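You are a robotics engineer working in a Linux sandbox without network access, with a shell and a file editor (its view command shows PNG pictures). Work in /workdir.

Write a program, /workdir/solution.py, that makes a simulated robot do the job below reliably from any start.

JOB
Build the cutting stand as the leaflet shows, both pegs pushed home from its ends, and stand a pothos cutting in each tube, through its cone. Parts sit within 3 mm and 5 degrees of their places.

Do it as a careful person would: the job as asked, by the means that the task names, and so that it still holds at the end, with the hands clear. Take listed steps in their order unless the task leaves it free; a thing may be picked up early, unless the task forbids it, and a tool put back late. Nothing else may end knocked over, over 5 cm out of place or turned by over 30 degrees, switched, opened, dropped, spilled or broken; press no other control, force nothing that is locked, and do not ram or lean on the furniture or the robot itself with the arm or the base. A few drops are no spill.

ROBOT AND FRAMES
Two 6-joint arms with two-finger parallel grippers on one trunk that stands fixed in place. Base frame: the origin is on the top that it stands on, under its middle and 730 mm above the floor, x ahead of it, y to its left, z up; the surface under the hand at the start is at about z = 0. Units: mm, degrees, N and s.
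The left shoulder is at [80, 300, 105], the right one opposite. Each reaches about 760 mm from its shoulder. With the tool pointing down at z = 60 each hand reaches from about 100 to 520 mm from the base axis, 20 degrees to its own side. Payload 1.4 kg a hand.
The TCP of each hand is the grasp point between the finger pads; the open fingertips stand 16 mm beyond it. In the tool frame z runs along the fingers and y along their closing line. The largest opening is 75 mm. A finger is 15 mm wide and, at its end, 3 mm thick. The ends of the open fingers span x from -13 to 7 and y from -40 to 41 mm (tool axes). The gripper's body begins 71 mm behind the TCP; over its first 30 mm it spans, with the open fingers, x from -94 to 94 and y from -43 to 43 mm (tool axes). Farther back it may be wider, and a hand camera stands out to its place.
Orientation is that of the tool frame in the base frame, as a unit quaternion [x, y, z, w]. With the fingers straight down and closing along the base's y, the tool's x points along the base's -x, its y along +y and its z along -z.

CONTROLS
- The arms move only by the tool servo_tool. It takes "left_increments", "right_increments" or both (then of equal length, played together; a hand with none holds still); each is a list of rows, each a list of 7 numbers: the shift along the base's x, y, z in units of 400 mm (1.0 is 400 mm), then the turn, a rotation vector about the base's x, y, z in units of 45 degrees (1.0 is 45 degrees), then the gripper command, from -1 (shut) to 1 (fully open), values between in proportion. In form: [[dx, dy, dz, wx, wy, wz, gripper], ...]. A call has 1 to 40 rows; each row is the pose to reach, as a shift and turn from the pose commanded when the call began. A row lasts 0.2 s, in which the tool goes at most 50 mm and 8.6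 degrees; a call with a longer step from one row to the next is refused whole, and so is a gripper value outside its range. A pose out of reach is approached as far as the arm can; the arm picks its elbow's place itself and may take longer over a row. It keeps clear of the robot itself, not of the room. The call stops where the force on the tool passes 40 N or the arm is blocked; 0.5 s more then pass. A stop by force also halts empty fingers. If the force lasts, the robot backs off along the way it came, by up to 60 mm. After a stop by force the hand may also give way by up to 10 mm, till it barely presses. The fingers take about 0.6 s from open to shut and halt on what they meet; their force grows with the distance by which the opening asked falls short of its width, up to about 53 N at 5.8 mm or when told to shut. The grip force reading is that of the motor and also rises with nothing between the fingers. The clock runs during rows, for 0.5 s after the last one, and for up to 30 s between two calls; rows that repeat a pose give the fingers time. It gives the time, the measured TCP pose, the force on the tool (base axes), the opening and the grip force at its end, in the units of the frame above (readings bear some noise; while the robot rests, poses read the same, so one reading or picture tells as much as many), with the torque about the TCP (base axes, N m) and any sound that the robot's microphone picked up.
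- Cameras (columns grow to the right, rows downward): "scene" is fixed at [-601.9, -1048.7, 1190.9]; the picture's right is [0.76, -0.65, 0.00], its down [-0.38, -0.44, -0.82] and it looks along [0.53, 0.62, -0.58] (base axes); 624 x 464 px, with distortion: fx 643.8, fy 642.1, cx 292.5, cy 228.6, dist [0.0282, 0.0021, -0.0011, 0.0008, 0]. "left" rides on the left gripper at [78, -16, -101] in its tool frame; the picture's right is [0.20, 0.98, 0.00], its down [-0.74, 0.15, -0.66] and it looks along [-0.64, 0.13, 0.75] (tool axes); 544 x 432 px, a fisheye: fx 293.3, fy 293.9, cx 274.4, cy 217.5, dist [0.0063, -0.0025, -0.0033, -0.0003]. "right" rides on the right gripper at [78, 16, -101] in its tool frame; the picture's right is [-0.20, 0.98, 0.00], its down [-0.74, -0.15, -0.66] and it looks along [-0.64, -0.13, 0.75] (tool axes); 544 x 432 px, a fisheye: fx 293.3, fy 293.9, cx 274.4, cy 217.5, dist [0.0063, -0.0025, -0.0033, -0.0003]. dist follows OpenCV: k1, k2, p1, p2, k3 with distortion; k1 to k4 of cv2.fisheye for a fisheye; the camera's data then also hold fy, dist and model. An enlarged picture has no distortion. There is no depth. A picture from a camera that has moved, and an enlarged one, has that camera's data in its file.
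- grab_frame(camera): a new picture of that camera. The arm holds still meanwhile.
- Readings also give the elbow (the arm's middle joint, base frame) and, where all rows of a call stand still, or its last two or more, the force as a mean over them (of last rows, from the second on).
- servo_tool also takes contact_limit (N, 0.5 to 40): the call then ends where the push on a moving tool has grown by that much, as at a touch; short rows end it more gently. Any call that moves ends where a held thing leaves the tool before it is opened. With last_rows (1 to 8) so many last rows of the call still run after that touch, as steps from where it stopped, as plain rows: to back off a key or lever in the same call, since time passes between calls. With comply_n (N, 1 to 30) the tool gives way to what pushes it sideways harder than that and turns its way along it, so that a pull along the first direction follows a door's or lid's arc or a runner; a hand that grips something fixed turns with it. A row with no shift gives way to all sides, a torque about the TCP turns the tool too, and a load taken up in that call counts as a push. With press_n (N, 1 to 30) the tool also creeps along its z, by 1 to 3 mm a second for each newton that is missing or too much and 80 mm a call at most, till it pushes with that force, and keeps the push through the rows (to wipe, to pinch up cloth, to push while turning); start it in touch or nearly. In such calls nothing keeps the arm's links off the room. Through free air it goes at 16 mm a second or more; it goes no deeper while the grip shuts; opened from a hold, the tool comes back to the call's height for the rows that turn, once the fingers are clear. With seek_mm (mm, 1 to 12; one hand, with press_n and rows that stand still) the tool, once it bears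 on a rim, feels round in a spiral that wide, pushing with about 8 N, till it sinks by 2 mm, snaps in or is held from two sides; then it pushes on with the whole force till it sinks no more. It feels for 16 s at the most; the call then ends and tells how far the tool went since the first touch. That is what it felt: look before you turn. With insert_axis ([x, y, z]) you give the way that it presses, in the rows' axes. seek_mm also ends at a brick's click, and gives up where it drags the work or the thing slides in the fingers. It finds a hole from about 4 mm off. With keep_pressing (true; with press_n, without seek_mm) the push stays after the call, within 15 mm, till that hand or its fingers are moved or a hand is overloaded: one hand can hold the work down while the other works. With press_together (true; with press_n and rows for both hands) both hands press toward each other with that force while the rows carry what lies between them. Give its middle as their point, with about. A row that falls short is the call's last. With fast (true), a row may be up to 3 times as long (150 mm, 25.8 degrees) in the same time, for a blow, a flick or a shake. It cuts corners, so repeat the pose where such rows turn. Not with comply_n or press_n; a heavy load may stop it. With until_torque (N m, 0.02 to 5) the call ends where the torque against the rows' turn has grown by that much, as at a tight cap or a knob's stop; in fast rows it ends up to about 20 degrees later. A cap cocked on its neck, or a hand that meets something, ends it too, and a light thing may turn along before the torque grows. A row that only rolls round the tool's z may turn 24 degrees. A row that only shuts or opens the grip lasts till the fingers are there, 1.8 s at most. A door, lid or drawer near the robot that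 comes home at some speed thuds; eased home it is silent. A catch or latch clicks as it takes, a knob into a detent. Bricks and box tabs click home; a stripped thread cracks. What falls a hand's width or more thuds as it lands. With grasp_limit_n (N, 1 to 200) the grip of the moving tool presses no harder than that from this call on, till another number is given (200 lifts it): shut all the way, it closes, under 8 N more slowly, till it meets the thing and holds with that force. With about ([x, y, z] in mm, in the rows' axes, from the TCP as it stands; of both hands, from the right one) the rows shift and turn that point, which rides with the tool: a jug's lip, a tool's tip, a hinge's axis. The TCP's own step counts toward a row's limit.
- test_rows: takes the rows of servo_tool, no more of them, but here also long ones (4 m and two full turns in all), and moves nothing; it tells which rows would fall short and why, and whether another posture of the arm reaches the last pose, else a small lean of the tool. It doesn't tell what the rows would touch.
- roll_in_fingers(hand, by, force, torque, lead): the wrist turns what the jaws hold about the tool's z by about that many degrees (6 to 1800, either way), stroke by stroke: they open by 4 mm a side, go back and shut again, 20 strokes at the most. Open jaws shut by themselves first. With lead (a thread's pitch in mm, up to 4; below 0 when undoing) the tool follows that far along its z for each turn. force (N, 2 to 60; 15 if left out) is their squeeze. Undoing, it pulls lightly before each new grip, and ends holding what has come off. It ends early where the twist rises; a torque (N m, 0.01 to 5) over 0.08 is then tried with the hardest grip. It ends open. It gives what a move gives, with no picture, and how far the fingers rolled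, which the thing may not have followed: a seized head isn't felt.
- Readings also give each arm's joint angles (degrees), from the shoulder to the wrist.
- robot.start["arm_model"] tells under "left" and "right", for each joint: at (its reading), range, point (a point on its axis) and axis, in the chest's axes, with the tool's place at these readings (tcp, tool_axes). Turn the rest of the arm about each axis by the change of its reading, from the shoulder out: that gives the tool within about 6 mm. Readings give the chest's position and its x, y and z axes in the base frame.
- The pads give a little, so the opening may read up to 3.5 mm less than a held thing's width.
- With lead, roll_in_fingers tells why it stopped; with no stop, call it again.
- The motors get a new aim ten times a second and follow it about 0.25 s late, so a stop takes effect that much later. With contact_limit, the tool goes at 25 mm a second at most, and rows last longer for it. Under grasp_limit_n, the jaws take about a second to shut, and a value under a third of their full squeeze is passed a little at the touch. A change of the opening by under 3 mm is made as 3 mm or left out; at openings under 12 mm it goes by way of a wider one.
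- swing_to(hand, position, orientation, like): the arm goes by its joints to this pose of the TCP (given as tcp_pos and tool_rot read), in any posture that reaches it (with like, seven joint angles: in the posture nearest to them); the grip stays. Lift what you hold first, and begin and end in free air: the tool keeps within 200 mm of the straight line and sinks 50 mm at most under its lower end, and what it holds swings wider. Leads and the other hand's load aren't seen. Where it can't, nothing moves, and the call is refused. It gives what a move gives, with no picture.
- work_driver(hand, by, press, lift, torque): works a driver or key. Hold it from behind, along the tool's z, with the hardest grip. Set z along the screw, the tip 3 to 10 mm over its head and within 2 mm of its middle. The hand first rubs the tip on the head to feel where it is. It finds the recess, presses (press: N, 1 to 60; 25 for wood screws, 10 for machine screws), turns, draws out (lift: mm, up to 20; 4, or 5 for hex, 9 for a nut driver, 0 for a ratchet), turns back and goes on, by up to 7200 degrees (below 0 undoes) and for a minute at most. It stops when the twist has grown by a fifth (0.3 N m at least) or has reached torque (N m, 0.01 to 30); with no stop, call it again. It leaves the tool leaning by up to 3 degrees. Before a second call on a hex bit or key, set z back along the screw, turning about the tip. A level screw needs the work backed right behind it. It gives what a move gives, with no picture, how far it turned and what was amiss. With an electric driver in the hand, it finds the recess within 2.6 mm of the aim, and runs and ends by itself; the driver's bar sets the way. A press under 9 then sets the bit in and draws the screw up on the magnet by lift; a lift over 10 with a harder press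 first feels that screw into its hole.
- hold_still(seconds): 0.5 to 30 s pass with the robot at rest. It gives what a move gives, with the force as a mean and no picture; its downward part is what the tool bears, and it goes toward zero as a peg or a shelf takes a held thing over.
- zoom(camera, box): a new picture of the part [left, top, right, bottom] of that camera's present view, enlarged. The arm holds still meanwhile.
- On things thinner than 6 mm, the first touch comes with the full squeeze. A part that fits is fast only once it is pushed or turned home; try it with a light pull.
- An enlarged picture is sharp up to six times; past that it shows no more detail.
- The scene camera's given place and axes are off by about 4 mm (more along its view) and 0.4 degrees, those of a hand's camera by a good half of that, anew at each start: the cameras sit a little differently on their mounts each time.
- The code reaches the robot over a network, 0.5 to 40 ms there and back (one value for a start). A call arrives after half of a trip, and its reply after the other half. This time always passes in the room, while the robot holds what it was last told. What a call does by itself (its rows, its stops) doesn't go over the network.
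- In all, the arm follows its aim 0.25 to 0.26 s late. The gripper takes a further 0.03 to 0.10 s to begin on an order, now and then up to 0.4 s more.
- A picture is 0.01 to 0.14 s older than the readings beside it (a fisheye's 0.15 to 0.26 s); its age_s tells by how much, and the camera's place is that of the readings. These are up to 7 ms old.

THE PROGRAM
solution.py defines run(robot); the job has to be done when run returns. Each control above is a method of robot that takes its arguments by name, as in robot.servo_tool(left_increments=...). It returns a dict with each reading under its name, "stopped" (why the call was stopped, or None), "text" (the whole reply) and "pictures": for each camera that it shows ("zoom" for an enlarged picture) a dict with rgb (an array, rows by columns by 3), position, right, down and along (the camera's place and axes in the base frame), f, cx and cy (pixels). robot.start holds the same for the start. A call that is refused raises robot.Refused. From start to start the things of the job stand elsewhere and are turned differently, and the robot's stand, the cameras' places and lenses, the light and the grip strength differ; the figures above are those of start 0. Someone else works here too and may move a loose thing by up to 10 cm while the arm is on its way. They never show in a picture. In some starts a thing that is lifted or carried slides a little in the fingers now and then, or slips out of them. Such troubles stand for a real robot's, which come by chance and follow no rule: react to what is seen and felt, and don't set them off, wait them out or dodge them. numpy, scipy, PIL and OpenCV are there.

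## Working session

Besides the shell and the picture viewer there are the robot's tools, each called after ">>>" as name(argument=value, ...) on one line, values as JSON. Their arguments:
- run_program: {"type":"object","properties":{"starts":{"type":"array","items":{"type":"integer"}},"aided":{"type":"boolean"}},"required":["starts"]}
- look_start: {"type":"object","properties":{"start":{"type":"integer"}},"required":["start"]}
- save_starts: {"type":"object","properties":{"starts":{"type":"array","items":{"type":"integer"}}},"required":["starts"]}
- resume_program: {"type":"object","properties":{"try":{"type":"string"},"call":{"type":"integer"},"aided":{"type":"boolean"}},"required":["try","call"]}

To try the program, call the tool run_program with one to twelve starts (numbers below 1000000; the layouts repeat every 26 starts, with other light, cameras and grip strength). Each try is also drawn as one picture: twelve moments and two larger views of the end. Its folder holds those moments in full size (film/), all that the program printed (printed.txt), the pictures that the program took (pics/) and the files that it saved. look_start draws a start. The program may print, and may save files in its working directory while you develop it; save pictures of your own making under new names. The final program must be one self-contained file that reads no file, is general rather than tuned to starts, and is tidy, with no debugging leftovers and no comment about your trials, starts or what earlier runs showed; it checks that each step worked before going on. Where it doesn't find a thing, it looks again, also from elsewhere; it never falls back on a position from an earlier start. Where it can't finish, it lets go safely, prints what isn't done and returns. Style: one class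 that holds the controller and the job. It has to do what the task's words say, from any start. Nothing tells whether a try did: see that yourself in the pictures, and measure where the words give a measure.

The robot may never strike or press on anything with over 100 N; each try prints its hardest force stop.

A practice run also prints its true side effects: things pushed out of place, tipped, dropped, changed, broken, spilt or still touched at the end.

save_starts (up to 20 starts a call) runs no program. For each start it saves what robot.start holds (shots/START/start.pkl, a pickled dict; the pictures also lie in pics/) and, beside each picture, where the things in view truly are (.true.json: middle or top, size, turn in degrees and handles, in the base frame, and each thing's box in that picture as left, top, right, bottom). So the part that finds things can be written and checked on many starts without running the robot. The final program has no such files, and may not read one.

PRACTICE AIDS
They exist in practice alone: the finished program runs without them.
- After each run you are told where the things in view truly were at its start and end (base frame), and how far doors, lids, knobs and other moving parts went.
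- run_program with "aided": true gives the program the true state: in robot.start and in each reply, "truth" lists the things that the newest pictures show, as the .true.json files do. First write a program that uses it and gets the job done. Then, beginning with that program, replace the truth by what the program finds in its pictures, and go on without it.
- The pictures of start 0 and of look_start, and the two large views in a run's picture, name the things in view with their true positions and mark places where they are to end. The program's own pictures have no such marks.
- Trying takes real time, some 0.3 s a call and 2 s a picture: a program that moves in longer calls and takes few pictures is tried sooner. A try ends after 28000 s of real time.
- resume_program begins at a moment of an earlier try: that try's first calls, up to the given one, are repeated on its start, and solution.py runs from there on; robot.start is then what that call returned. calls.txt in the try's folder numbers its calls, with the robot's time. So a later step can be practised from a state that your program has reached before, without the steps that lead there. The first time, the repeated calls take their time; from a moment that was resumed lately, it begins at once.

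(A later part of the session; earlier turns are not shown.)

>>> run_program(starts=[104,105,107,108,109,111,112,113,115])

```text
start 104: the program ran to its end; ended at 2477 s after 1000 calls; force stops 0; side effects: pc cutting1 broken; pc cutting2 broken; pc cutting3 broken; picture: runs/028_start104/film.png
truly, at the start (base frame, mm): walnut base board middle [387.0, 103.0, 12.0], turned -91.0 degrees; walnut rail middle [271.0, 47.0, 8.0], turned -86.0 degrees; walnut upright middle [466.0, -173.0, 64.0], turned -93.0 degrees; locking peg middle [325.0, 622.0, 9.0], turned -31.0 degrees; walnut upright middle [463.0, -233.0, 64.0], turned -93.0 degrees; locking peg middle [163.0, -138.0, 9.0], turned -9.0 degrees; brass name plate middle [458.0, -308.0, 28.0], turned -93.0 degrees; glass tube middle [525.0, 515.0, 53.0], turned -152.0 degrees; ceramic cone middle [418.0, -428.0, 15.0], turned 131.0 degrees; pothos cutting middle [373.0, 608.0, 15.0], turned 110.0 degrees; glass tube middle [378.0, 390.0, 53.0], turned 134.0 degrees; ceramic cone middle [146.0, 23.0, 15.0], turned 122.0 degrees; pothos cutting middle [525.0, 642.0, 15.0], turned -130.0 degrees; glass tube middle [185.0, 305.0, 53.0], turned -123.0 degrees; ceramic cone middle [294.0, -330.0, 15.0], turned -31.0 degrees; pothos cutting middle [176.0, 461.0, 15.0], turned 21.0 degrees
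truly, at the end (base frame, mm): walnut base board middle [386.0, 103.0, 12.0], turned -91.0 degrees; walnut rail middle [386.0, 103.0, 94.0], turned -91.0 degrees; walnut upright middle [389.0, 275.0, 66.0], turned -91.0 degrees; locking peg middle [389.0, 279.0, 110.0], turned 90.0 degrees; walnut upright middle [384.0, -69.0, 66.0], turned -91.0 degrees; locking peg middle [384.0, -73.0, 110.0], turned -91.0 degrees; brass name plate middle [351.0, 103.0, 30.0], turned -91.0 degrees; glass tube middle [389.0, 211.0, 71.0], turned 163.0 degrees; ceramic cone middle [385.0, -6.0, 126.0], turned -173.0 degrees; pothos cutting middle [407.0, 162.0, 133.0], turned -43.0 degrees; glass tube middle [386.0, 139.0, 71.0], turned 90.0 degrees; ceramic cone middle [388.0, 211.0, 126.0], turned -178.0 degrees; pothos cutting middle [367.0, 231.0, 132.0], turned 47.0 degrees; glass tube middle [386.0, -5.0, 71.0], turned -168.0 degrees; ceramic cone middle [386.0, 67.0, 126.0], turned 30.0 degrees; pothos cutting middle [404.0, 91.0, 132.0], turned -37.0 degrees
rail: no rail can be brought to its seat
peg: the left arm finds no free way
cutting: the cutting is not where it was
The stand is built and the cuttings stand in it.

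start 105: the program ran to its end; ended at 3112 s after 1400 calls; force stops 0; side effects: none; picture: runs/028_start105/film.png
truly, at the start (base frame, mm): walnut base board middle [443.0, 133.0, 12.0], turned -88.0 degrees; walnut rail middle [307.0, 146.0, 8.0], turned -96.0 degrees; walnut upright middle [627.0, -122.0, 64.0], turned -101.0 degrees; locking peg middle [223.0, 290.0, 9.0], turned -94.0 degrees; walnut upright middle [616.0, -181.0, 64.0], turned -101.0 degrees; locking peg middle [318.0, -121.0, 9.0], turned 163.0 degrees; brass name plate middle [602.0, -255.0, 28.0], turned -101.0 degrees; glass tube middle [522.0, 672.0, 53.0], turned 54.0 degrees; ceramic cone middle [351.0, -270.0, 15.0], turned -12.0 degrees; pothos cutting middle [351.0, 471.0, 15.0], turned -46.0 degrees; glass tube middle [176.0, 306.0, 53.0], turned 12.0 degrees; ceramic cone middle [468.0, -126.0, 15.0], turned -50.0 degrees; pothos cutting middle [692.0, 506.0, 15.0], turned 123.0 degrees; glass tube middle [318.0, 662.0, 53.0], turned 180.0 degrees; ceramic cone middle [408.0, -349.0, 15.0], turned 67.0 degrees; pothos cutting middle [445.0, 484.0, 15.0], turned -75.0 degrees
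truly, at the end (base frame, mm): walnut base board middle [442.0, 132.0, 12.0], turned -88.0 degrees; walnut rail middle [441.0, 133.0, 94.0], turned 92.0 degrees; walnut upright middle [437.0, 304.0, 66.0], turned -88.0 degrees; locking peg middle [437.0, 309.0, 110.0], turned 92.0 degrees; walnut upright middle [447.0, -40.0, 66.0], turned -88.0 degrees; locking peg middle [447.0, -44.0, 110.0], turned -86.0 degrees; brass name plate middle [407.0, 131.0, 30.0], turned -89.0 degrees; glass tube middle [522.0, 672.0, 53.0], turned 54.0 degrees; ceramic cone middle [351.0, -270.0, 15.0], turned -12.0 degrees; pothos cutting middle [351.0, 471.0, 15.0], turned -46.0 degrees; glass tube middle [257.0, 281.0, 15.0], turned -25.0 degrees; ceramic cone middle [468.0, -126.0, 15.0], turned -50.0 degrees; pothos cutting middle [692.0, 506.0, 15.0], turned 123.0 degrees; glass tube middle [318.0, 662.0, 53.0], turned 180.0 degrees; ceramic cone middle [408.0, -349.0, 15.0], turned 67.0 degrees; pothos cutting middle [445.0, 484.0, 15.0], turned -75.0 degrees
tube: the tube slipped out of the right hand
tube: the tube cannot be found
tube: the tube cannot be found
abort: ['the tube slipped out of the right hand', 'the tube cannot be found', 'the tube cannot be found', 'the tube cannot be found']

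start 107: the program ran to its end; ended at 1341 s after 584 calls; force stops 0; side effects: none; picture: runs/028_start107/film.png
truly, at the start (base frame, mm): walnut base board middle [425.0, -265.0, 12.0], turned -89.0 degrees; walnut rail middle [209.0, -411.0, 8.0], turned -100.0 degrees; walnut upright middle [489.0, -562.0, 64.0], turned -88.0 degrees; locking peg middle [259.0, 26.0, 9.0], turned -10.0 degrees; walnut upright middle [491.0, -622.0, 64.0], turned -88.0 degrees; locking peg middle [416.0, -638.0, 9.0], turned 59.0 degrees; brass name plate middle [494.0, -697.0, 28.0], turned -88.0 degrees; glass tube middle [124.0, -47.0, 53.0], turned 30.0 degrees; ceramic cone middle [352.0, -555.0, 15.0], turned -50.0 degrees; pothos cutting middle [192.0, 123.0, 20.0], turned 88.0 degrees; glass tube middle [420.0, 243.0, 53.0], turned 63.0 degrees; ceramic cone middle [676.0, -554.0, 15.0], turned 21.0 degrees; pothos cutting middle [417.0, 91.0, 15.0], turned 131.0 degrees; glass tube middle [187.0, -125.0, 53.0], turned 84.0 degrees; ceramic cone middle [329.0, -758.0, 15.0], turned -130.0 degrees; pothos cutting middle [284.0, -65.0, 20.0], turned 162.0 degrees
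truly, at the end (base frame, mm): walnut base board middle [424.0, -265.0, 12.0], turned -89.0 degrees; walnut rail middle [424.0, -265.0, 94.0], turned -89.0 degrees; walnut upright middle [421.0, -93.0, 66.0], turned -89.0 degrees; locking peg middle [421.0, -90.0, 110.0], turned 91.0 degrees; walnut upright middle [427.0, -437.0, 66.0], turned -89.0 degrees; locking peg middle [212.0, -569.0, 8.0], turned -82.0 degrees; brass name plate middle [494.0, -697.0, 28.0], turned -88.0 degrees; glass tube middle [124.0, -47.0, 53.0], turned 30.0 degrees; ceramic cone middle [352.0, -555.0, 15.0], turned -50.0 degrees; pothos cutting middle [192.0, 123.0, 20.0], turned 88.0 degrees; glass tube middle [420.0, 243.0, 53.0], turned 63.0 degrees; ceramic cone middle [676.0, -554.0, 15.0], turned 21.0 degrees; pothos cutting middle [417.0, 91.0, 15.0], turned 131.0 degrees; glass tube middle [187.0, -125.0, 53.0], turned 84.0 degrees; ceramic cone middle [329.0, -758.0, 15.0], turned -130.0 degrees; pothos cutting middle [284.0, -65.0, 20.0], turned 162.0 degrees
peg: the stand is not where it was
peg: no peg can be brought to its seat
peg: no peg can be brought to its seat
abort: ['the stand is not where it was', 'no peg can be brought to its seat', 'no peg can be brought to its seat', 'no peg can be brought to its seat']

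start 108: the program ran to its end; ended at 2607 s after 1075 calls; force stops 0; side effects: pc cutting1 broken; pc cutting2 broken; pc cutting3 broken; picture: runs/028_start108/film.png
truly, at the start (base frame, mm): walnut base board middle [413.0, -100.0, 12.0], turned -90.0 degrees; walnut rail middle [276.0, -134.0, 8.0], turned -90.0 degrees; walnut upright middle [546.0, -413.0, 64.0], turned -96.0 degrees; locking peg middle [184.0, 200.0, 9.0], turned -121.0 degrees; walnut upright middle [540.0, -472.0, 64.0], turned -96.0 degrees; locking peg middle [288.0, -529.0, 9.0], turned 47.0 degrees; brass name plate middle [532.0, -547.0, 28.0], turned -96.0 degrees; ceramic cone middle [357.0, -377.0, 15.0], turned 45.0 degrees; pothos cutting middle [354.0, 290.0, 15.0], turned -5.0 degrees; glass tube middle [360.0, 377.0, 53.0], turned -76.0 degrees; ceramic cone middle [439.0, -555.0, 15.0], turned 67.0 degrees; pothos cutting middle [403.0, 133.0, 2.0], turned 57.0 degrees; glass tube middle [191.0, 116.0, 53.0], turned 179.0 degrees; ceramic cone middle [199.0, -384.0, 15.0], turned 179.0 degrees; pothos cutting middle [211.0, 275.0, 15.0], turned 142.0 degrees; glass tube middle [662.0, 140.0, 53.0], turned 156.0 degrees
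truly, at the end (base frame, mm): walnut base board middle [412.0, -100.0, 12.0], turned -90.0 degrees; walnut rail middle [412.0, -100.0, 94.0], turned -90.0 degrees; walnut upright middle [412.0, 72.0, 66.0], turned -90.0 degrees; locking peg middle [413.0, 77.0, 110.0], turned 91.0 degrees; brass name plate middle [377.0, -100.0, 30.0], turned -90.0 degrees; glass tube middle [412.0, 9.0, 71.0], turned -141.0 degrees; ceramic cone middle [413.0, 9.0, 126.0], turned 101.0 degrees; pothos cutting middle [424.0, 36.0, 133.0], turned -23.0 degrees; glass tube middle [413.0, -64.0, 71.0], turned -135.0 degrees; ceramic cone middle [411.0, -206.0, 126.0], turned 117.0 degrees; pothos cutting middle [432.0, -43.0, 133.0], turned -45.0 degrees; glass tube middle [412.0, -207.0, 71.0], turned 118.0 degrees; ceramic cone middle [412.0, -65.0, 126.0], turned -75.0 degrees; pothos cutting middle [436.0, -117.0, 133.0], turned -54.0 degrees; glass tube middle [412.0, -135.0, 71.0], turned 155.0 degrees; ceramic cone middle [411.0, -135.0, 126.0], turned -17.0 degrees
peg: the fingers missed the cutting
peg: the peg is not where it was
The stand is built and the cuttings stand in it.

start 109: the program ran to its end; ended at 1814 s after 803 calls; force stops 0; side effects: none; picture: runs/028_start109/film.png
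truly, at the start (base frame, mm): walnut base board middle [394.0, -36.0, 12.0], turned -94.0 degrees; walnut rail middle [270.0, -42.0, 8.0], turned -87.0 degrees; walnut upright middle [478.0, -323.0, 64.0], turned -71.0 degrees; locking peg middle [225.0, 236.0, 9.0], turned 130.0 degrees; walnut upright middle [498.0, -380.0, 64.0], turned -71.0 degrees; locking peg middle [330.0, -302.0, 9.0], turned 175.0 degrees; brass name plate middle [522.0, -451.0, 28.0], turned -71.0 degrees; glass tube middle [693.0, 324.0, 53.0], turned -177.0 degrees; ceramic cone middle [217.0, -438.0, 15.0], turned -119.0 degrees; pothos cutting middle [576.0, 475.0, 15.0], turned 155.0 degrees; glass tube middle [151.0, 242.0, 53.0], turned -134.0 degrees; ceramic cone middle [246.0, -343.0, 15.0], turned 24.0 degrees; pothos cutting middle [430.0, 446.0, 15.0], turned -168.0 degrees; glass tube middle [585.0, 277.0, 53.0], turned -103.0 degrees; ceramic cone middle [380.0, -501.0, 15.0], turned 178.0 degrees; pothos cutting middle [394.0, 181.0, 14.0], turned 10.0 degrees
truly, at the end (base frame, mm): walnut base board middle [394.0, -36.0, 12.0], turned -94.0 degrees; walnut rail middle [394.0, -36.0, 94.0], turned -94.0 degrees; walnut upright middle [406.0, 135.0, 66.0], turned -94.0 degrees; locking peg middle [406.0, 140.0, 110.0], turned 86.0 degrees; walnut upright middle [381.0, -208.0, 66.0], turned -94.0 degrees; locking peg middle [381.0, -212.0, 110.0], turned -94.0 degrees; brass name plate middle [359.0, -34.0, 30.0], turned -94.0 degrees; glass tube middle [693.0, 324.0, 53.0], turned -177.0 degrees; ceramic cone middle [217.0, -438.0, 15.0], turned -119.0 degrees; pothos cutting middle [576.0, 475.0, 15.0], turned 154.0 degrees; glass tube middle [391.0, -72.0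, 71.0], turned 177.0 degrees; ceramic cone middle [246.0, -343.0, 15.0], turned 24.0 degrees; pothos cutting middle [430.0, 446.0, 15.0], turned -168.0 degrees; glass tube middle [397.0, -1.0, 71.0], turned -137.0 degrees; ceramic cone middle [380.0, -501.0, 15.0], turned 178.0 degrees; pothos cutting middle [427.0, 217.0, 50.0], turned -127.0 degrees
upright: the fingers missed the cutting
tube: no tube can be brought to its seat
tube: no tube can be brought to its seat
abort: ['the fingers missed the cutting', 'no tube can be brought to its seat', 'no tube can be brought to its seat', 'no tube can be brought to its seat']

start 111: the program ran to its end; ended at 2522 s after 1056 calls; force stops 0; side effects: none; picture: runs/028_start111/film.png
truly, at the start (base frame, mm): walnut base board middle [413.0, 50.0, 12.0], turned -90.0 degrees; walnut rail middle [293.0, 110.0, 8.0], turned -91.0 degrees; walnut upright middle [526.0, -246.0, 64.0], turned -87.0 degrees; locking peg middle [168.0, 183.0, 9.0], turned -5.0 degrees; walnut upright middle [529.0, -306.0, 64.0], turned -87.0 degrees; locking peg middle [242.0, -165.0, 9.0], turned 87.0 degrees; brass name plate middle [532.0, -381.0, 28.0], turned -87.0 degrees; glass tube middle [325.0, 469.0, 53.0], turned 165.0 degrees; ceramic cone middle [311.0, -198.0, 15.0], turned -165.0 degrees; pothos cutting middle [297.0, 398.0, 2.0], turned 89.0 degrees; glass tube middle [585.0, 301.0, 53.0], turned -21.0 degrees; ceramic cone middle [180.0, -245.0, 15.0], turned -66.0 degrees; pothos cutting middle [411.0, 350.0, 14.0], turned -15.0 degrees; glass tube middle [208.0, 531.0, 53.0], turned 17.0 degrees; ceramic cone middle [708.0, -297.0, 15.0], turned -175.0 degrees; pothos cutting middle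 [529.0, 590.0, 15.0], turned 69.0 degrees
truly, at the end (base frame, mm): walnut base board middle [412.0, 50.0, 12.0], turned -90.0 degrees; walnut rail middle [413.0, 49.0, 94.0], turned -90.0 degrees; walnut upright middle [412.0, 222.0, 66.0], turned -90.0 degrees; locking peg middle [412.0, 225.0, 110.0], turned 90.0 degrees; walnut upright middle [413.0, -122.0, 66.0], turned -90.0 degrees; glass tube middle [413.0, 85.0, 71.0], turned 106.0 degrees; ceramic cone middle [413.0, 86.0, 126.0], turned -132.0 degrees; pothos cutting middle [386.0, 29.0, 133.0], turned 60.0 degrees; glass tube middle [412.0, 14.0, 71.0], turned -66.0 degrees; ceramic cone middle [412.0, 14.0, 126.0], turned -33.0 degrees; pothos cutting middle [401.0, -32.0, 133.0], turned 25.0 degrees; glass tube middle [412.0, 158.0, 71.0], turned -58.0 degrees; ceramic cone middle [412.0, -59.0, 126.0], turned -134.0 degrees; pothos cutting middle [437.0, 102.0, 135.0], turned -56.0 degrees; glass tube middle [412.0, -59.0, 71.0], turned 5.0 degrees; ceramic cone middle [413.0, 159.0, 126.0], turned -133.0 degrees
peg: the cutting is not where it was
The stand is built and the cuttings stand in it.

start 112: the program ran to its end; ended at 2432 s after 990 calls; force stops 0; side effects: pc cutting2 broken; picture: runs/028_start112/film.png
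truly, at the start (base frame, mm): walnut base board middle [363.0, 0.0, 12.0], turned -90.0 degrees; walnut rail middle [161.0, 19.0, 8.0], turned -104.0 degrees; walnut upright middle [459.0, -259.0, 64.0], turned -93.0 degrees; locking peg middle [275.0, 10.0, 9.0], turned -118.0 degrees; walnut upright middle [456.0, -319.0, 64.0], turned -93.0 degrees; locking peg middle [235.0, -274.0, 9.0], turned 57.0 degrees; brass name plate middle [453.0, -394.0, 28.0], turned -93.0 degrees; glass tube middle [317.0, 465.0, 53.0], turned 9.0 degrees; ceramic cone middle [567.0, -370.0, 15.0], turned 83.0 degrees; pothos cutting middle [207.0, 555.0, 15.0], turned -56.0 degrees; glass tube middle [278.0, 112.0, 53.0], turned 36.0 degrees; ceramic cone middle [366.0, -408.0, 15.0], turned -26.0 degrees; pothos cutting middle [231.0, 352.0, 2.0], turned 46.0 degrees; glass tube middle [381.0, 382.0, 53.0], turned 147.0 degrees; ceramic cone middle [205.0, -372.0, 15.0], turned 177.0 degrees; pothos cutting middle [343.0, 242.0, 14.0], turned 20.0 degrees
truly, at the end (base frame, mm): walnut base board middle [362.0, 0.0, 12.0], turned -90.0 degrees; walnut rail middle [362.0, 1.0, 94.0], turned -90.0 degrees; walnut upright middle [363.0, 173.0, 66.0], turned -90.0 degrees; locking peg middle [363.0, 177.0, 110.0], turned 90.0 degrees; walnut upright middle [362.0, -172.0, 66.0], turned -90.0 degrees; brass name plate middle [327.0, 0.0, 30.0], turned -90.0 degrees; glass tube middle [363.0, 109.0, 71.0], turned -48.0 degrees; ceramic cone middle [362.0, 38.0, 126.0], turned 129.0 degrees; pothos cutting middle [393.0, 112.0, 133.0], turned -84.0 degrees; glass tube middle [362.0, -108.0, 71.0], turned 8.0 degrees; ceramic cone middle [362.0, -108.0, 126.0], turned 19.0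 degrees; pothos cutting middle [391.0, -26.0, 133.0], turned -72.0 degrees; glass tube middle [362.0, 37.0, 71.0], turned 90.0 degrees; ceramic cone middle [362.0, -36.0, 126.0], turned 180.0 degrees; pothos cutting middle [334.0, -96.0, 132.0], turned 68.0 degrees; glass tube middle [363.0, -35.0, 71.0], turned 165.0 degrees
The stand is built and the cuttings stand in it.

start 113: the program ran to its end; ended at 2812 s after 1154 calls; force stops 0; side effects: none; picture: runs/028_start113/film.png
truly, at the start (base frame, mm): walnut base board middle [408.0, -60.0, 12.0], turned -97.0 degrees; walnut rail middle [288.0, -50.0, 8.0], turned -90.0 degrees; walnut upright middle [515.0, -362.0, 64.0], turned -87.0 degrees; locking peg middle [499.0, 471.0, 9.0], turned 76.0 degrees; walnut upright middle [518.0, -422.0, 64.0], turned -87.0 degrees; locking peg middle [452.0, -335.0, 9.0], turned -79.0 degrees; brass name plate middle [521.0, -497.0, 28.0], turned -87.0 degrees; glass tube middle [412.0, 221.0, 53.0], turned -107.0 degrees; ceramic cone middle [181.0, -79.0, 15.0], turned -18.0 degrees; pothos cutting middle [637.0, 229.0, 4.0], turned 169.0 degrees; glass tube middle [346.0, 220.0, 53.0], turned -169.0 degrees; ceramic cone middle [414.0, -537.0, 15.0], turned -18.0 degrees; pothos cutting middle [625.0, 362.0, 15.0], turned 99.0 degrees; glass tube middle [428.0, 341.0, 53.0], turned 176.0 degrees; ceramic cone middle [155.0, -224.0, 15.0], turned 55.0 degrees; pothos cutting middle [324.0, 290.0, 15.0], turned 139.0 degrees
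truly, at the end (base frame, mm): walnut base board middle [407.0, -62.0, 12.0], turned -97.0 degrees; walnut rail middle [406.0, -61.0, 94.0], turned -97.0 degrees; walnut upright middle [427.0, 109.0, 66.0], turned -97.0 degrees; locking peg middle [428.0, 114.0, 110.0], turned 83.0 degrees; walnut upright middle [386.0, -232.0, 66.0], turned -97.0 degrees; locking peg middle [385.0, -237.0, 110.0], turned -97.0 degrees; brass name plate middle [372.0, -58.0, 30.0], turned -97.0 degrees; glass tube middle [402.0, -97.0, 71.0], turned -144.0 degrees; ceramic cone middle [419.0, 45.0, 126.0], turned 19.0 degrees; pothos cutting middle [442.0, 28.0, 136.0], turned -125.0 degrees; glass tube middle [393.0, -169.0, 71.0], turned 154.0 degrees; ceramic cone middle [402.0, -98.0, 126.0], turned 36.0 degrees; pothos cutting middle [439.0, -13.0, 133.0], turned -66.0 degrees; glass tube middle [411.0, -26.0, 71.0], turned 134.0 degrees; ceramic cone middle [412.0, -25.0, 126.0], turned 162.0 degrees; pothos cutting middle [432.0, -94.0, 133.0], turned -82.0 degrees
cutting: the fingers missed the cutting
cutting: the fingers missed the cutting
The stand is built and the cuttings stand in it.

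start 115: the program ran to its end; ended at 3009 s after 1328 calls; force stops 1, the hardest at 43 N; side effects: none; picture: runs/028_start115/film.png
truly, at the start (base frame, mm): walnut base board middle [389.0, -33.0, 12.0], turned -90.0 degrees; walnut rail middle [255.0, -2.0, 8.0], turned -96.0 degrees; walnut upright middle [502.0, -293.0, 64.0], turned -85.0 degrees; locking peg middle [310.0, 448.0, 9.0], turned -24.0 degrees; walnut upright middle [507.0, -353.0, 64.0], turned -85.0 degrees; locking peg middle [293.0, -336.0, 9.0], turned 77.0 degrees; glass tube middle [200.0, 325.0, 53.0], turned -125.0 degrees; ceramic cone middle [397.0, -528.0, 15.0], turned -141.0 degrees; pothos cutting middle [599.0, 449.0, 15.0], turned 161.0 degrees; glass tube middle [361.0, 288.0, 53.0], turned -16.0 degrees; ceramic cone middle [684.0, -463.0, 15.0], turned 171.0 degrees; pothos cutting middle [629.0, 295.0, 15.0], turned 145.0 degrees; glass tube middle [223.0, 270.0, 53.0], turned 71.0 degrees; ceramic cone middle [86.0, -124.0, 15.0], turned 139.0 degrees; pothos cutting middle [531.0, 564.0, 15.0], turned -137.0 degrees; glass tube middle [295.0, 249.0, 53.0], turned -88.0 degrees
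truly, at the end (base frame, mm): walnut base board middle [388.0, -33.0, 12.0], turned -91.0 degrees; walnut rail middle [388.0, -33.0, 94.0], turned -91.0 degrees; locking peg middle [390.0, 143.0, 110.0], turned 89.0 degrees; walnut upright middle [385.0, -205.0, 66.0], turned -91.0 degrees; locking peg middle [385.0, -209.0, 110.0], turned -91.0 degrees; brass name plate middle [353.0, -34.0, 30.0], turned -91.0 degrees; glass tube middle [390.0, 75.0, 71.0], turned 173.0 degrees; ceramic cone middle [386.0, -141.0, 126.0], turned -82.0 degrees; pothos cutting middle [396.0, -41.0, 132.0], turned -16.0 degrees; glass tube middle [388.0, 3.0, 71.0], turned -63.0 degrees; ceramic cone middle [387.0, -69.0, 126.0], turned -134.0 degrees; pothos cutting middle [369.0, -116.0, 133.0], turned 35.0 degrees; glass tube middle [387.0, -70.0, 71.0], turned 16.0 degrees; ceramic cone middle [389.0, 75.0, 126.0], turned -148.0 degrees; pothos cutting middle [417.0, 86.0, 133.0], turned -67.0 degrees; glass tube middle [386.0, -142.0, 71.0], turned -120.0 degrees
upright: no hand can look at that place
cutting: the left arm was stopped: stopped in row 15 (left hand): the force on the tool passed its limit at 43 N (the readings are from after the stop); the commanded pose is now the measured one
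cutting: no hand can look at that place
abort: ['no hand can look at that place', 'the left arm was stopped: stopped in row 15 (left hand): the force on the tool passed its limit at 43 N (the readings are from after the stop); the commanded pose is now the measured one', 'no hand can look at that place', 'no hand can look at that place']
```

```bash
cd /workdir; cat tmp/plan_all.txt | cut -c1-300; for s in 104 108 112 111 113; do echo "## $s"; grep -E "take cutting|set_fingers (left|right) 0 -> [0-9]\.|TROUBLE" runs/028_start$s/log.txt | cut -c1-220; done
```

```text
0 rai5(268,51) l0 c4 L6>(232,-71) | ok 49s worst 6s
1 ok 9s worst 1s
2 STUCK cutting [(21, [556.0, 440.0, 16.0]), (23, [690.0, 423.0, 5.0])]
3 peg10(434,-623) r2 c10 L27>(277,-351) | con20(691,-535) r1 c13 L50 | cut15(393,-30) l1 c17 L60>(286,-245) | cut15(287,-244) r1 c12 L105 | ok 84s worst 40s
4 cut23(712,344) l0 c7 L60>(239,-150) | ok 23s worst 6s
5 cut19(427,72) r1 c10 L90>(136,-186) | ok 10s worst 3s
6 rai5(304,317) l0 c5 L0>(254,169) | peg11(397,-271) r0 c8 L0>(221,-271) | peg10(490,256) l0 c9 L0>(254,362) | STUCK cone [(22, [679.0, -36.0, 0.0])]
7 cut23(387,236) l1 c12 L90>(280,315) | cut21(439,510) l0 c9 L120>(251,277) | ok 23s worst 4s
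8 cut22(385,149) r1 c11 L90>(286,-359) | ok 13s worst 3s
9 peg15(498,472) l0 c10 L28>(277,-127) | cut22(371,185) l0 c3 L60>(468,468) | ok 15s worst 2s
10 STUCK tube [(19, [732.0, 782.0, -0.0])]
11 ok 24s worst 6s
12 ok 77s worst 8s
13 tub17(338,353) l0 c2 L30>(416,520) | cut21(329,520) l1 c10 L60>(231,-80) | tub16(374,273) l0 c3 L30>(190,133) | tub18(231,363) l0 c3 L20>(288,477) | tub18(288,475) l0 c3 L30>(496,530) | peg14(149,281) l0 c12 L35>(253,351) | ok 142s worst 41s
14 ok 36s worst 5s
15 upr7(597,-335) r0 c14 L30>(171,-10) | rai5(314,-49) r0 c13 L0>(166,-125) | ok 41s worst 17s
16 peg10(188,-58) r0 c8 L14>(214,-319) | STUCK peg [(11, [681.0, -578.0, -0.0])]
17 peg15(353,-448) r0 c4 L0>(370,-452) | peg15(370,-453) r0 c4 L0>(290,-422) | peg15(293,-421) r0 c4 L14>(325,-414) | peg15(324,-417) r0 c4 L14>(334,-444) | STUCK peg [(15, [335.0, -445.0, 0.0])]
18 cut21(273,85) r1 c8 L75>(286,95) | peg15(287,167) l3 c9 L14>(230,-69) | con10(632,-566) r1 c15 L50 | cut22(553,53) l0 c13 L60>(163,-26) | ok 94s worst 44s
19 con13(404,-354) r0 c2 L10>(220,-383) | tub16(188,11) r0 c3 L30>(174,163) | ok 21s worst 5s
20 rai5(184,-155) r0 c4 L0>(216,-295) | peg14(314,-192) r0 c8 L35>(273,-347) | cut20(679,342) l0 c4 L60>(424,255) | STUCK cutting [(22, [193.0, -1.0, 7.0])]
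22 cut23(658,182) l1 c13 L120 | ok 24s worst 11s
23 cut23(468,432) l0 c4 L60>(374,463) | ok 17s worst 4s
24 peg15(316,478) l0 c11 L49>(238,392) | cut21(535,607) l1 c13 L105 | STUCK cutting [(22, [410.0, 554.0, 5.0])]
25 cut22(378,545) l0 c8 L90>(237,469) | ok 15s worst 4s
## 104
[271 688s] === TROUBLE no rail can be brought to its seat []
[348 908s] === TROUBLE the left arm finds no free way ['take', 'take', 'hover', 'go_to']
[734 1864s] === take cutting23 (288.3,154.9,9.2 yaw -28.2 tilt 81.3) left[0] cost 6.3 seat 108 tcp [  4. -13. 130.] lean 90 a [  7. -20. 147.  23.   6. -62.]
[738 1875s] === TROUBLE the cutting is not where it was ['take', 'take']
[765 1919s] === take cutting22 (45.3,468.1,2.7 yaw -21.7 tilt 83.9) left[0] cost 3.6 seat 36 tcp [ -4.  -0. 142.] lean 90 a [ 40. -14. 140.  51.   4.  55.]
[777 1942s] set_fingers left 0 -> 3.4 force 8.2
[830 2071s] === take cutting20 (351.0,499.3,3.5 yaw 108.6 tilt 84.8) left[0] cost 6.0 seat -36 tcp [ -8.   3. 142.] lean 90 a [ 51.  49.  60.  61.  11. -22.]
[841 2091s] set_fingers left 0 -> 4.2 force 7.8
[893 2238s] === take cutting21 (614.2,704.5,2.7 yaw -152.9 tilt 84.1) left[0] cost 7.4 seat -108 tcp [-13.   8. 151.] lean 60 a [ 35.  44.  74.  28. -15.  36.]
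[904 2257s] set_fingers left 0 -> 3.4 force 7.7
[945 2368s] === take cutting23 (279.8,156.1,2.7 yaw -32.1 tilt 79.9) left[0] cost 6.2 seat 108 tcp [  1.  -9. 144.] lean 75 a [ 26. -11. 150.  14.  35. -43.]
[956 2395s] set_fingers left 0 -> 3.4 force 8.0
## 108
[298 740s] === take cutting22 (484.3,62.6,2.7 yaw 58.0 tilt 79.4) right[1] cost 10.3 RELAY (140.2,101.2,5.0 yaw 16.4 tilt 90.0) tcp [-12.   8. 164.] lean 60 a [ 66.  37. 117. -37.  45. 113.]
[311 769s] set_fingers right 0 -> 0.0 force 21.3
[315 774s] === TROUBLE the fingers missed the cutting ['take', 'take']
[336 812s] === TROUBLE the peg is not where it was ['take', 'take']
[796 1830s] === take cutting20 (246.4,167.5,4.8 yaw 159.5 tilt 85.0) left[0] cost 3.2 seat 36 tcp [ -4.   1. 142.] lean 90 a [ 12. -22. 146.  57.  -5. -91.]
[807 1850s] set_fingers left 0 -> 3.6 force 9.8
[874 2018s] === take cutting21 (236.5,345.2,3.5 yaw -2.6 tilt 84.7) left[0] cost 3.1 seat -108 tcp [ -4.   0. 142.] lean 90 a [-13.  13. 115.  49.   3.  30.]
[883 2033s] set_fingers left 0 -> 3.9 force 8.8
[926 2159s] === take cutting22 (498.9,85.2,2.7 yaw 64.3 tilt 79.9) left[0] cost 9.1 seat -36 tcp [ -7. -10. 145.] lean 75 a [-16.  31.  87.  64.  16.  18.]
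[939 2186s] set_fingers left 0 -> 3.1 force 19.2
[980 2307s] === take cutting23 (710.0,343.9,2.7 yaw -131.8 tilt 83.8) left[0] cost 6.9 RELAY (159.2,-112.4,5.0 yaw 61.9 tilt 83.0) tcp [ -5.  -1. 145.] lean 60 a [ -1.  45.  70.  39.  -2. -38.]
[993 2337s] set_fingers left 0 -> 3.2 force 8.9
[1024 2399s] === take cutting23 (196.9,-115.7,2.7 yaw 10.5 tilt 78.7) right[0] cost 3.3 seat 108 tcp [ -3.  -4. 143.] lean 75 a [ 71.  32.  85.  67.   0. -22.]
[1035 2419s] set_fingers right 0 -> 3.6 force 8.5
## 112
[194 472s] === take cutting22 (384.2,151.6,28.1 yaw 22.5 tilt 87.0) right[1] cost 12.1 RELAY (160.1,-379.2,5.0 yaw 60.3 tilt 90.0) tcp [-11.   8. 135.] lean 90 a [ 80.  71.  51.  -2.  56. -62.]
[208 506s] set_fingers right 0 -> 3.5 force 9.1
[743 1775s] === take cutting22 (166.9,-371.7,6.6 yaw 57.3 tilt 91.4) right[0] cost 5.4 seat 108 tcp [ -9.  10. 142.] lean 90 a [-33.  16. 113.  53.   0.   1.]
[756 1805s] set_fingers right 0 -> 3.2 force 6.6
[811 1959s] === take cutting23 (298.2,277.8,2.8 yaw 47.3 tilt 79.2) left[0] cost 3.1 seat 36 tcp [ -4.  -3. 143.] lean 75 a [ 50. -34. 151.  50.   6. -76.]
[821 1979s] set_fingers left 0 -> 3.8 force 8.4
[875 2115s] === take cutting21 (440.8,490.6,5.2 yaw -144.5 tilt 90.9) left[0] cost 5.3 seat -36 tcp [ 10.   9. 142.] lean 90 a [ 51.  40.  76.  65.   0. -75.]
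[885 2131s] set_fingers left 0 -> 4.3 force 4.8
[938 2271s] === take cutting20 (154.2,676.3,4.5 yaw -65.0 tilt 84.4) left[0] cost 4.4 seat -108 tcp [ -5.   0. 145.] lean 60 a [ 66. -13. 140.  30. -10. -20.]
[950 2291s] set_fingers left 0 -> 4.3 force 8.3
## 111
[307 805s] === take cutting22 (386.6,236.9,27.7 yaw -14.0 tilt 86.3) left[1] cost 13.9 RELAY (281.2,261.1,5.0 yaw -10.0 tilt 90.0) tcp [-11.   8.  35.] lean 90 a [ 18.  20. 170. -81.  34. -76.]
[311 817s] === TROUBLE the cutting is not where it was ['take', 'take']
[326 842s] === take cutting22 (387.7,237.0,26.1 yaw -13.8 tilt 86.3) left[1] cost 14.4 RELAY (269.0,193.2,5.0 yaw -11.2 tilt 90.0) tcp [-11.   8.  35.] lean 90 a [ 18.  20. 170. -82.  34. -76.]
[337 865s] set_fingers left 0 -> 3.6 force 7.5
[785 1916s] === take cutting23 (406.8,397.4,4.3 yaw 89.7 tilt 80.2) right[0] cost 4.4 seat 36 tcp [ -9.   6. 142.] lean 90 a [ 76.  73.  50. -18.  -6. -81.]
[799 1949s] set_fingers right 0 -> 3.8 force 6.9
[865 2091s] === take cutting20 (654.1,580.8,4.7 yaw -148.8 tilt 84.2) left[0] cost 5.6 seat -108 tcp [ -9.  -3. 147.] lean 60 a [ 18.  46.  66.  42.  -6. -45.]
[874 2107s] set_fingers left 0 -> 3.5 force 7.4
[915 2208s] === take cutting22 (273.5,191.2,6.5 yaw -11.4 tilt 91.4) left[0] cost 7.2 seat 108 tcp [-10.   9. 142.] lean 90 a [-60.  20. 106.  55.  -1.  43.]
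[925 2228s] set_fingers left 0 -> 3.4 force 8.5
[968 2363s] === take cutting21 (437.5,511.3,4.2 yaw 63.3 tilt 84.4) left[0] cost 9.2 RELAY (211.3,122.2,5.7 yaw 34.0 tilt 83.0) tcp [ -5.   2. 139.] lean 120 a [34. 49. 64. 31. 15. -5.]
[979 2386s] set_fingers left 0 -> 4.0 force 6.7
[1005 2431s] === take cutting21 (234.2,110.9,3.3 yaw -4.7 tilt 79.5) left[0] cost 3.4 seat -36 tcp [ -5.  -3. 143.] lean 75 a [  3. -18. 143.  43.   9. -69.]
[1014 2448s] set_fingers left 0 -> 4.0 force 7.7
## 113
[574 1332s] === take cutting23 (366.5,181.2,6.8 yaw 171.2 tilt 86.6) left[0] cost 4.1 RELAY (268.5,117.1,5.3 yaw 42.6 tilt 82.0) tcp [ -5.   1. 145.] lean 60 a [ 12.  10. 120.  53.  26.  93.]
[585 1354s] set_fingers left 0 -> 3.5 force 17.6
[780 1784s] === take cutting20 (241.9,8.9,2.7 yaw 153.1 tilt 84.5) right[0] cost 4.5 seat 108 tcp [ -4.   1. 142.] lean 90 a [ 78.  45.  66.  57.  11. -27.]
[795 1820s] set_fingers right 0 -> 4.2 force 5.7
[837 1952s] === take cutting23 (274.6,118.5,2.7 yaw 19.9 tilt 79.2) left[0] cost 3.2 seat 36 tcp [ -5.  -3. 143.] lean 75 a [  3. -30. 151.  46.   3. -94.]
[849 1974s] set_fingers left 0 -> 3.8 force 7.9
[902 2110s] === take cutting21 (592.7,248.7,2.7 yaw 123.1 tilt 85.2) left[0] cost 5.4 seat -36 tcp [ -5.  13. 142.] lean 90 a [ 20.  54.  76.   1.  38. -56.]
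[914 2131s] set_fingers left 0 -> 4.2 force 5.7
[1034 2707s] === take cutting22 (660.4,347.2,2.7 yaw 168.0 tilt 78.7) left[0] cost 5.8 seat -108 tcp [ -2. -15. 146.] lean 75 a [-13.  40.  78.  33.  -1.  91.]
[1048 2738s] set_fingers left 0 -> 1.0 force 0.0
[1052 2743s] === TROUBLE the fingers missed the cutting ['take', 'take']
[1067 2762s] === take cutting22 (662.9,344.9,2.7 yaw 167.7 tilt 78.5) left[0] cost 6.4 seat -108 tcp [ -2. -15. 146.] lean 75 a [-13.  41.  77.  34.  -1.  91.]
[1079 2786s] set_fingers left 0 -> 0.0 force 30.5
[1083 2792s] === TROUBLE the fingers missed the cutting ['take', 'take']
[1098 2809s] === take cutting22 (662.4,344.4,2.7 yaw 171.9 tilt 79.9) left[0] cost 8.1 seat -108 tcp [ -5. -11. 145.] lean 75 a [-14.  42.  78.  33.  -3.  91.]
[1112 2836s] set_fingers left 0 -> 3.2 force 16.4
```

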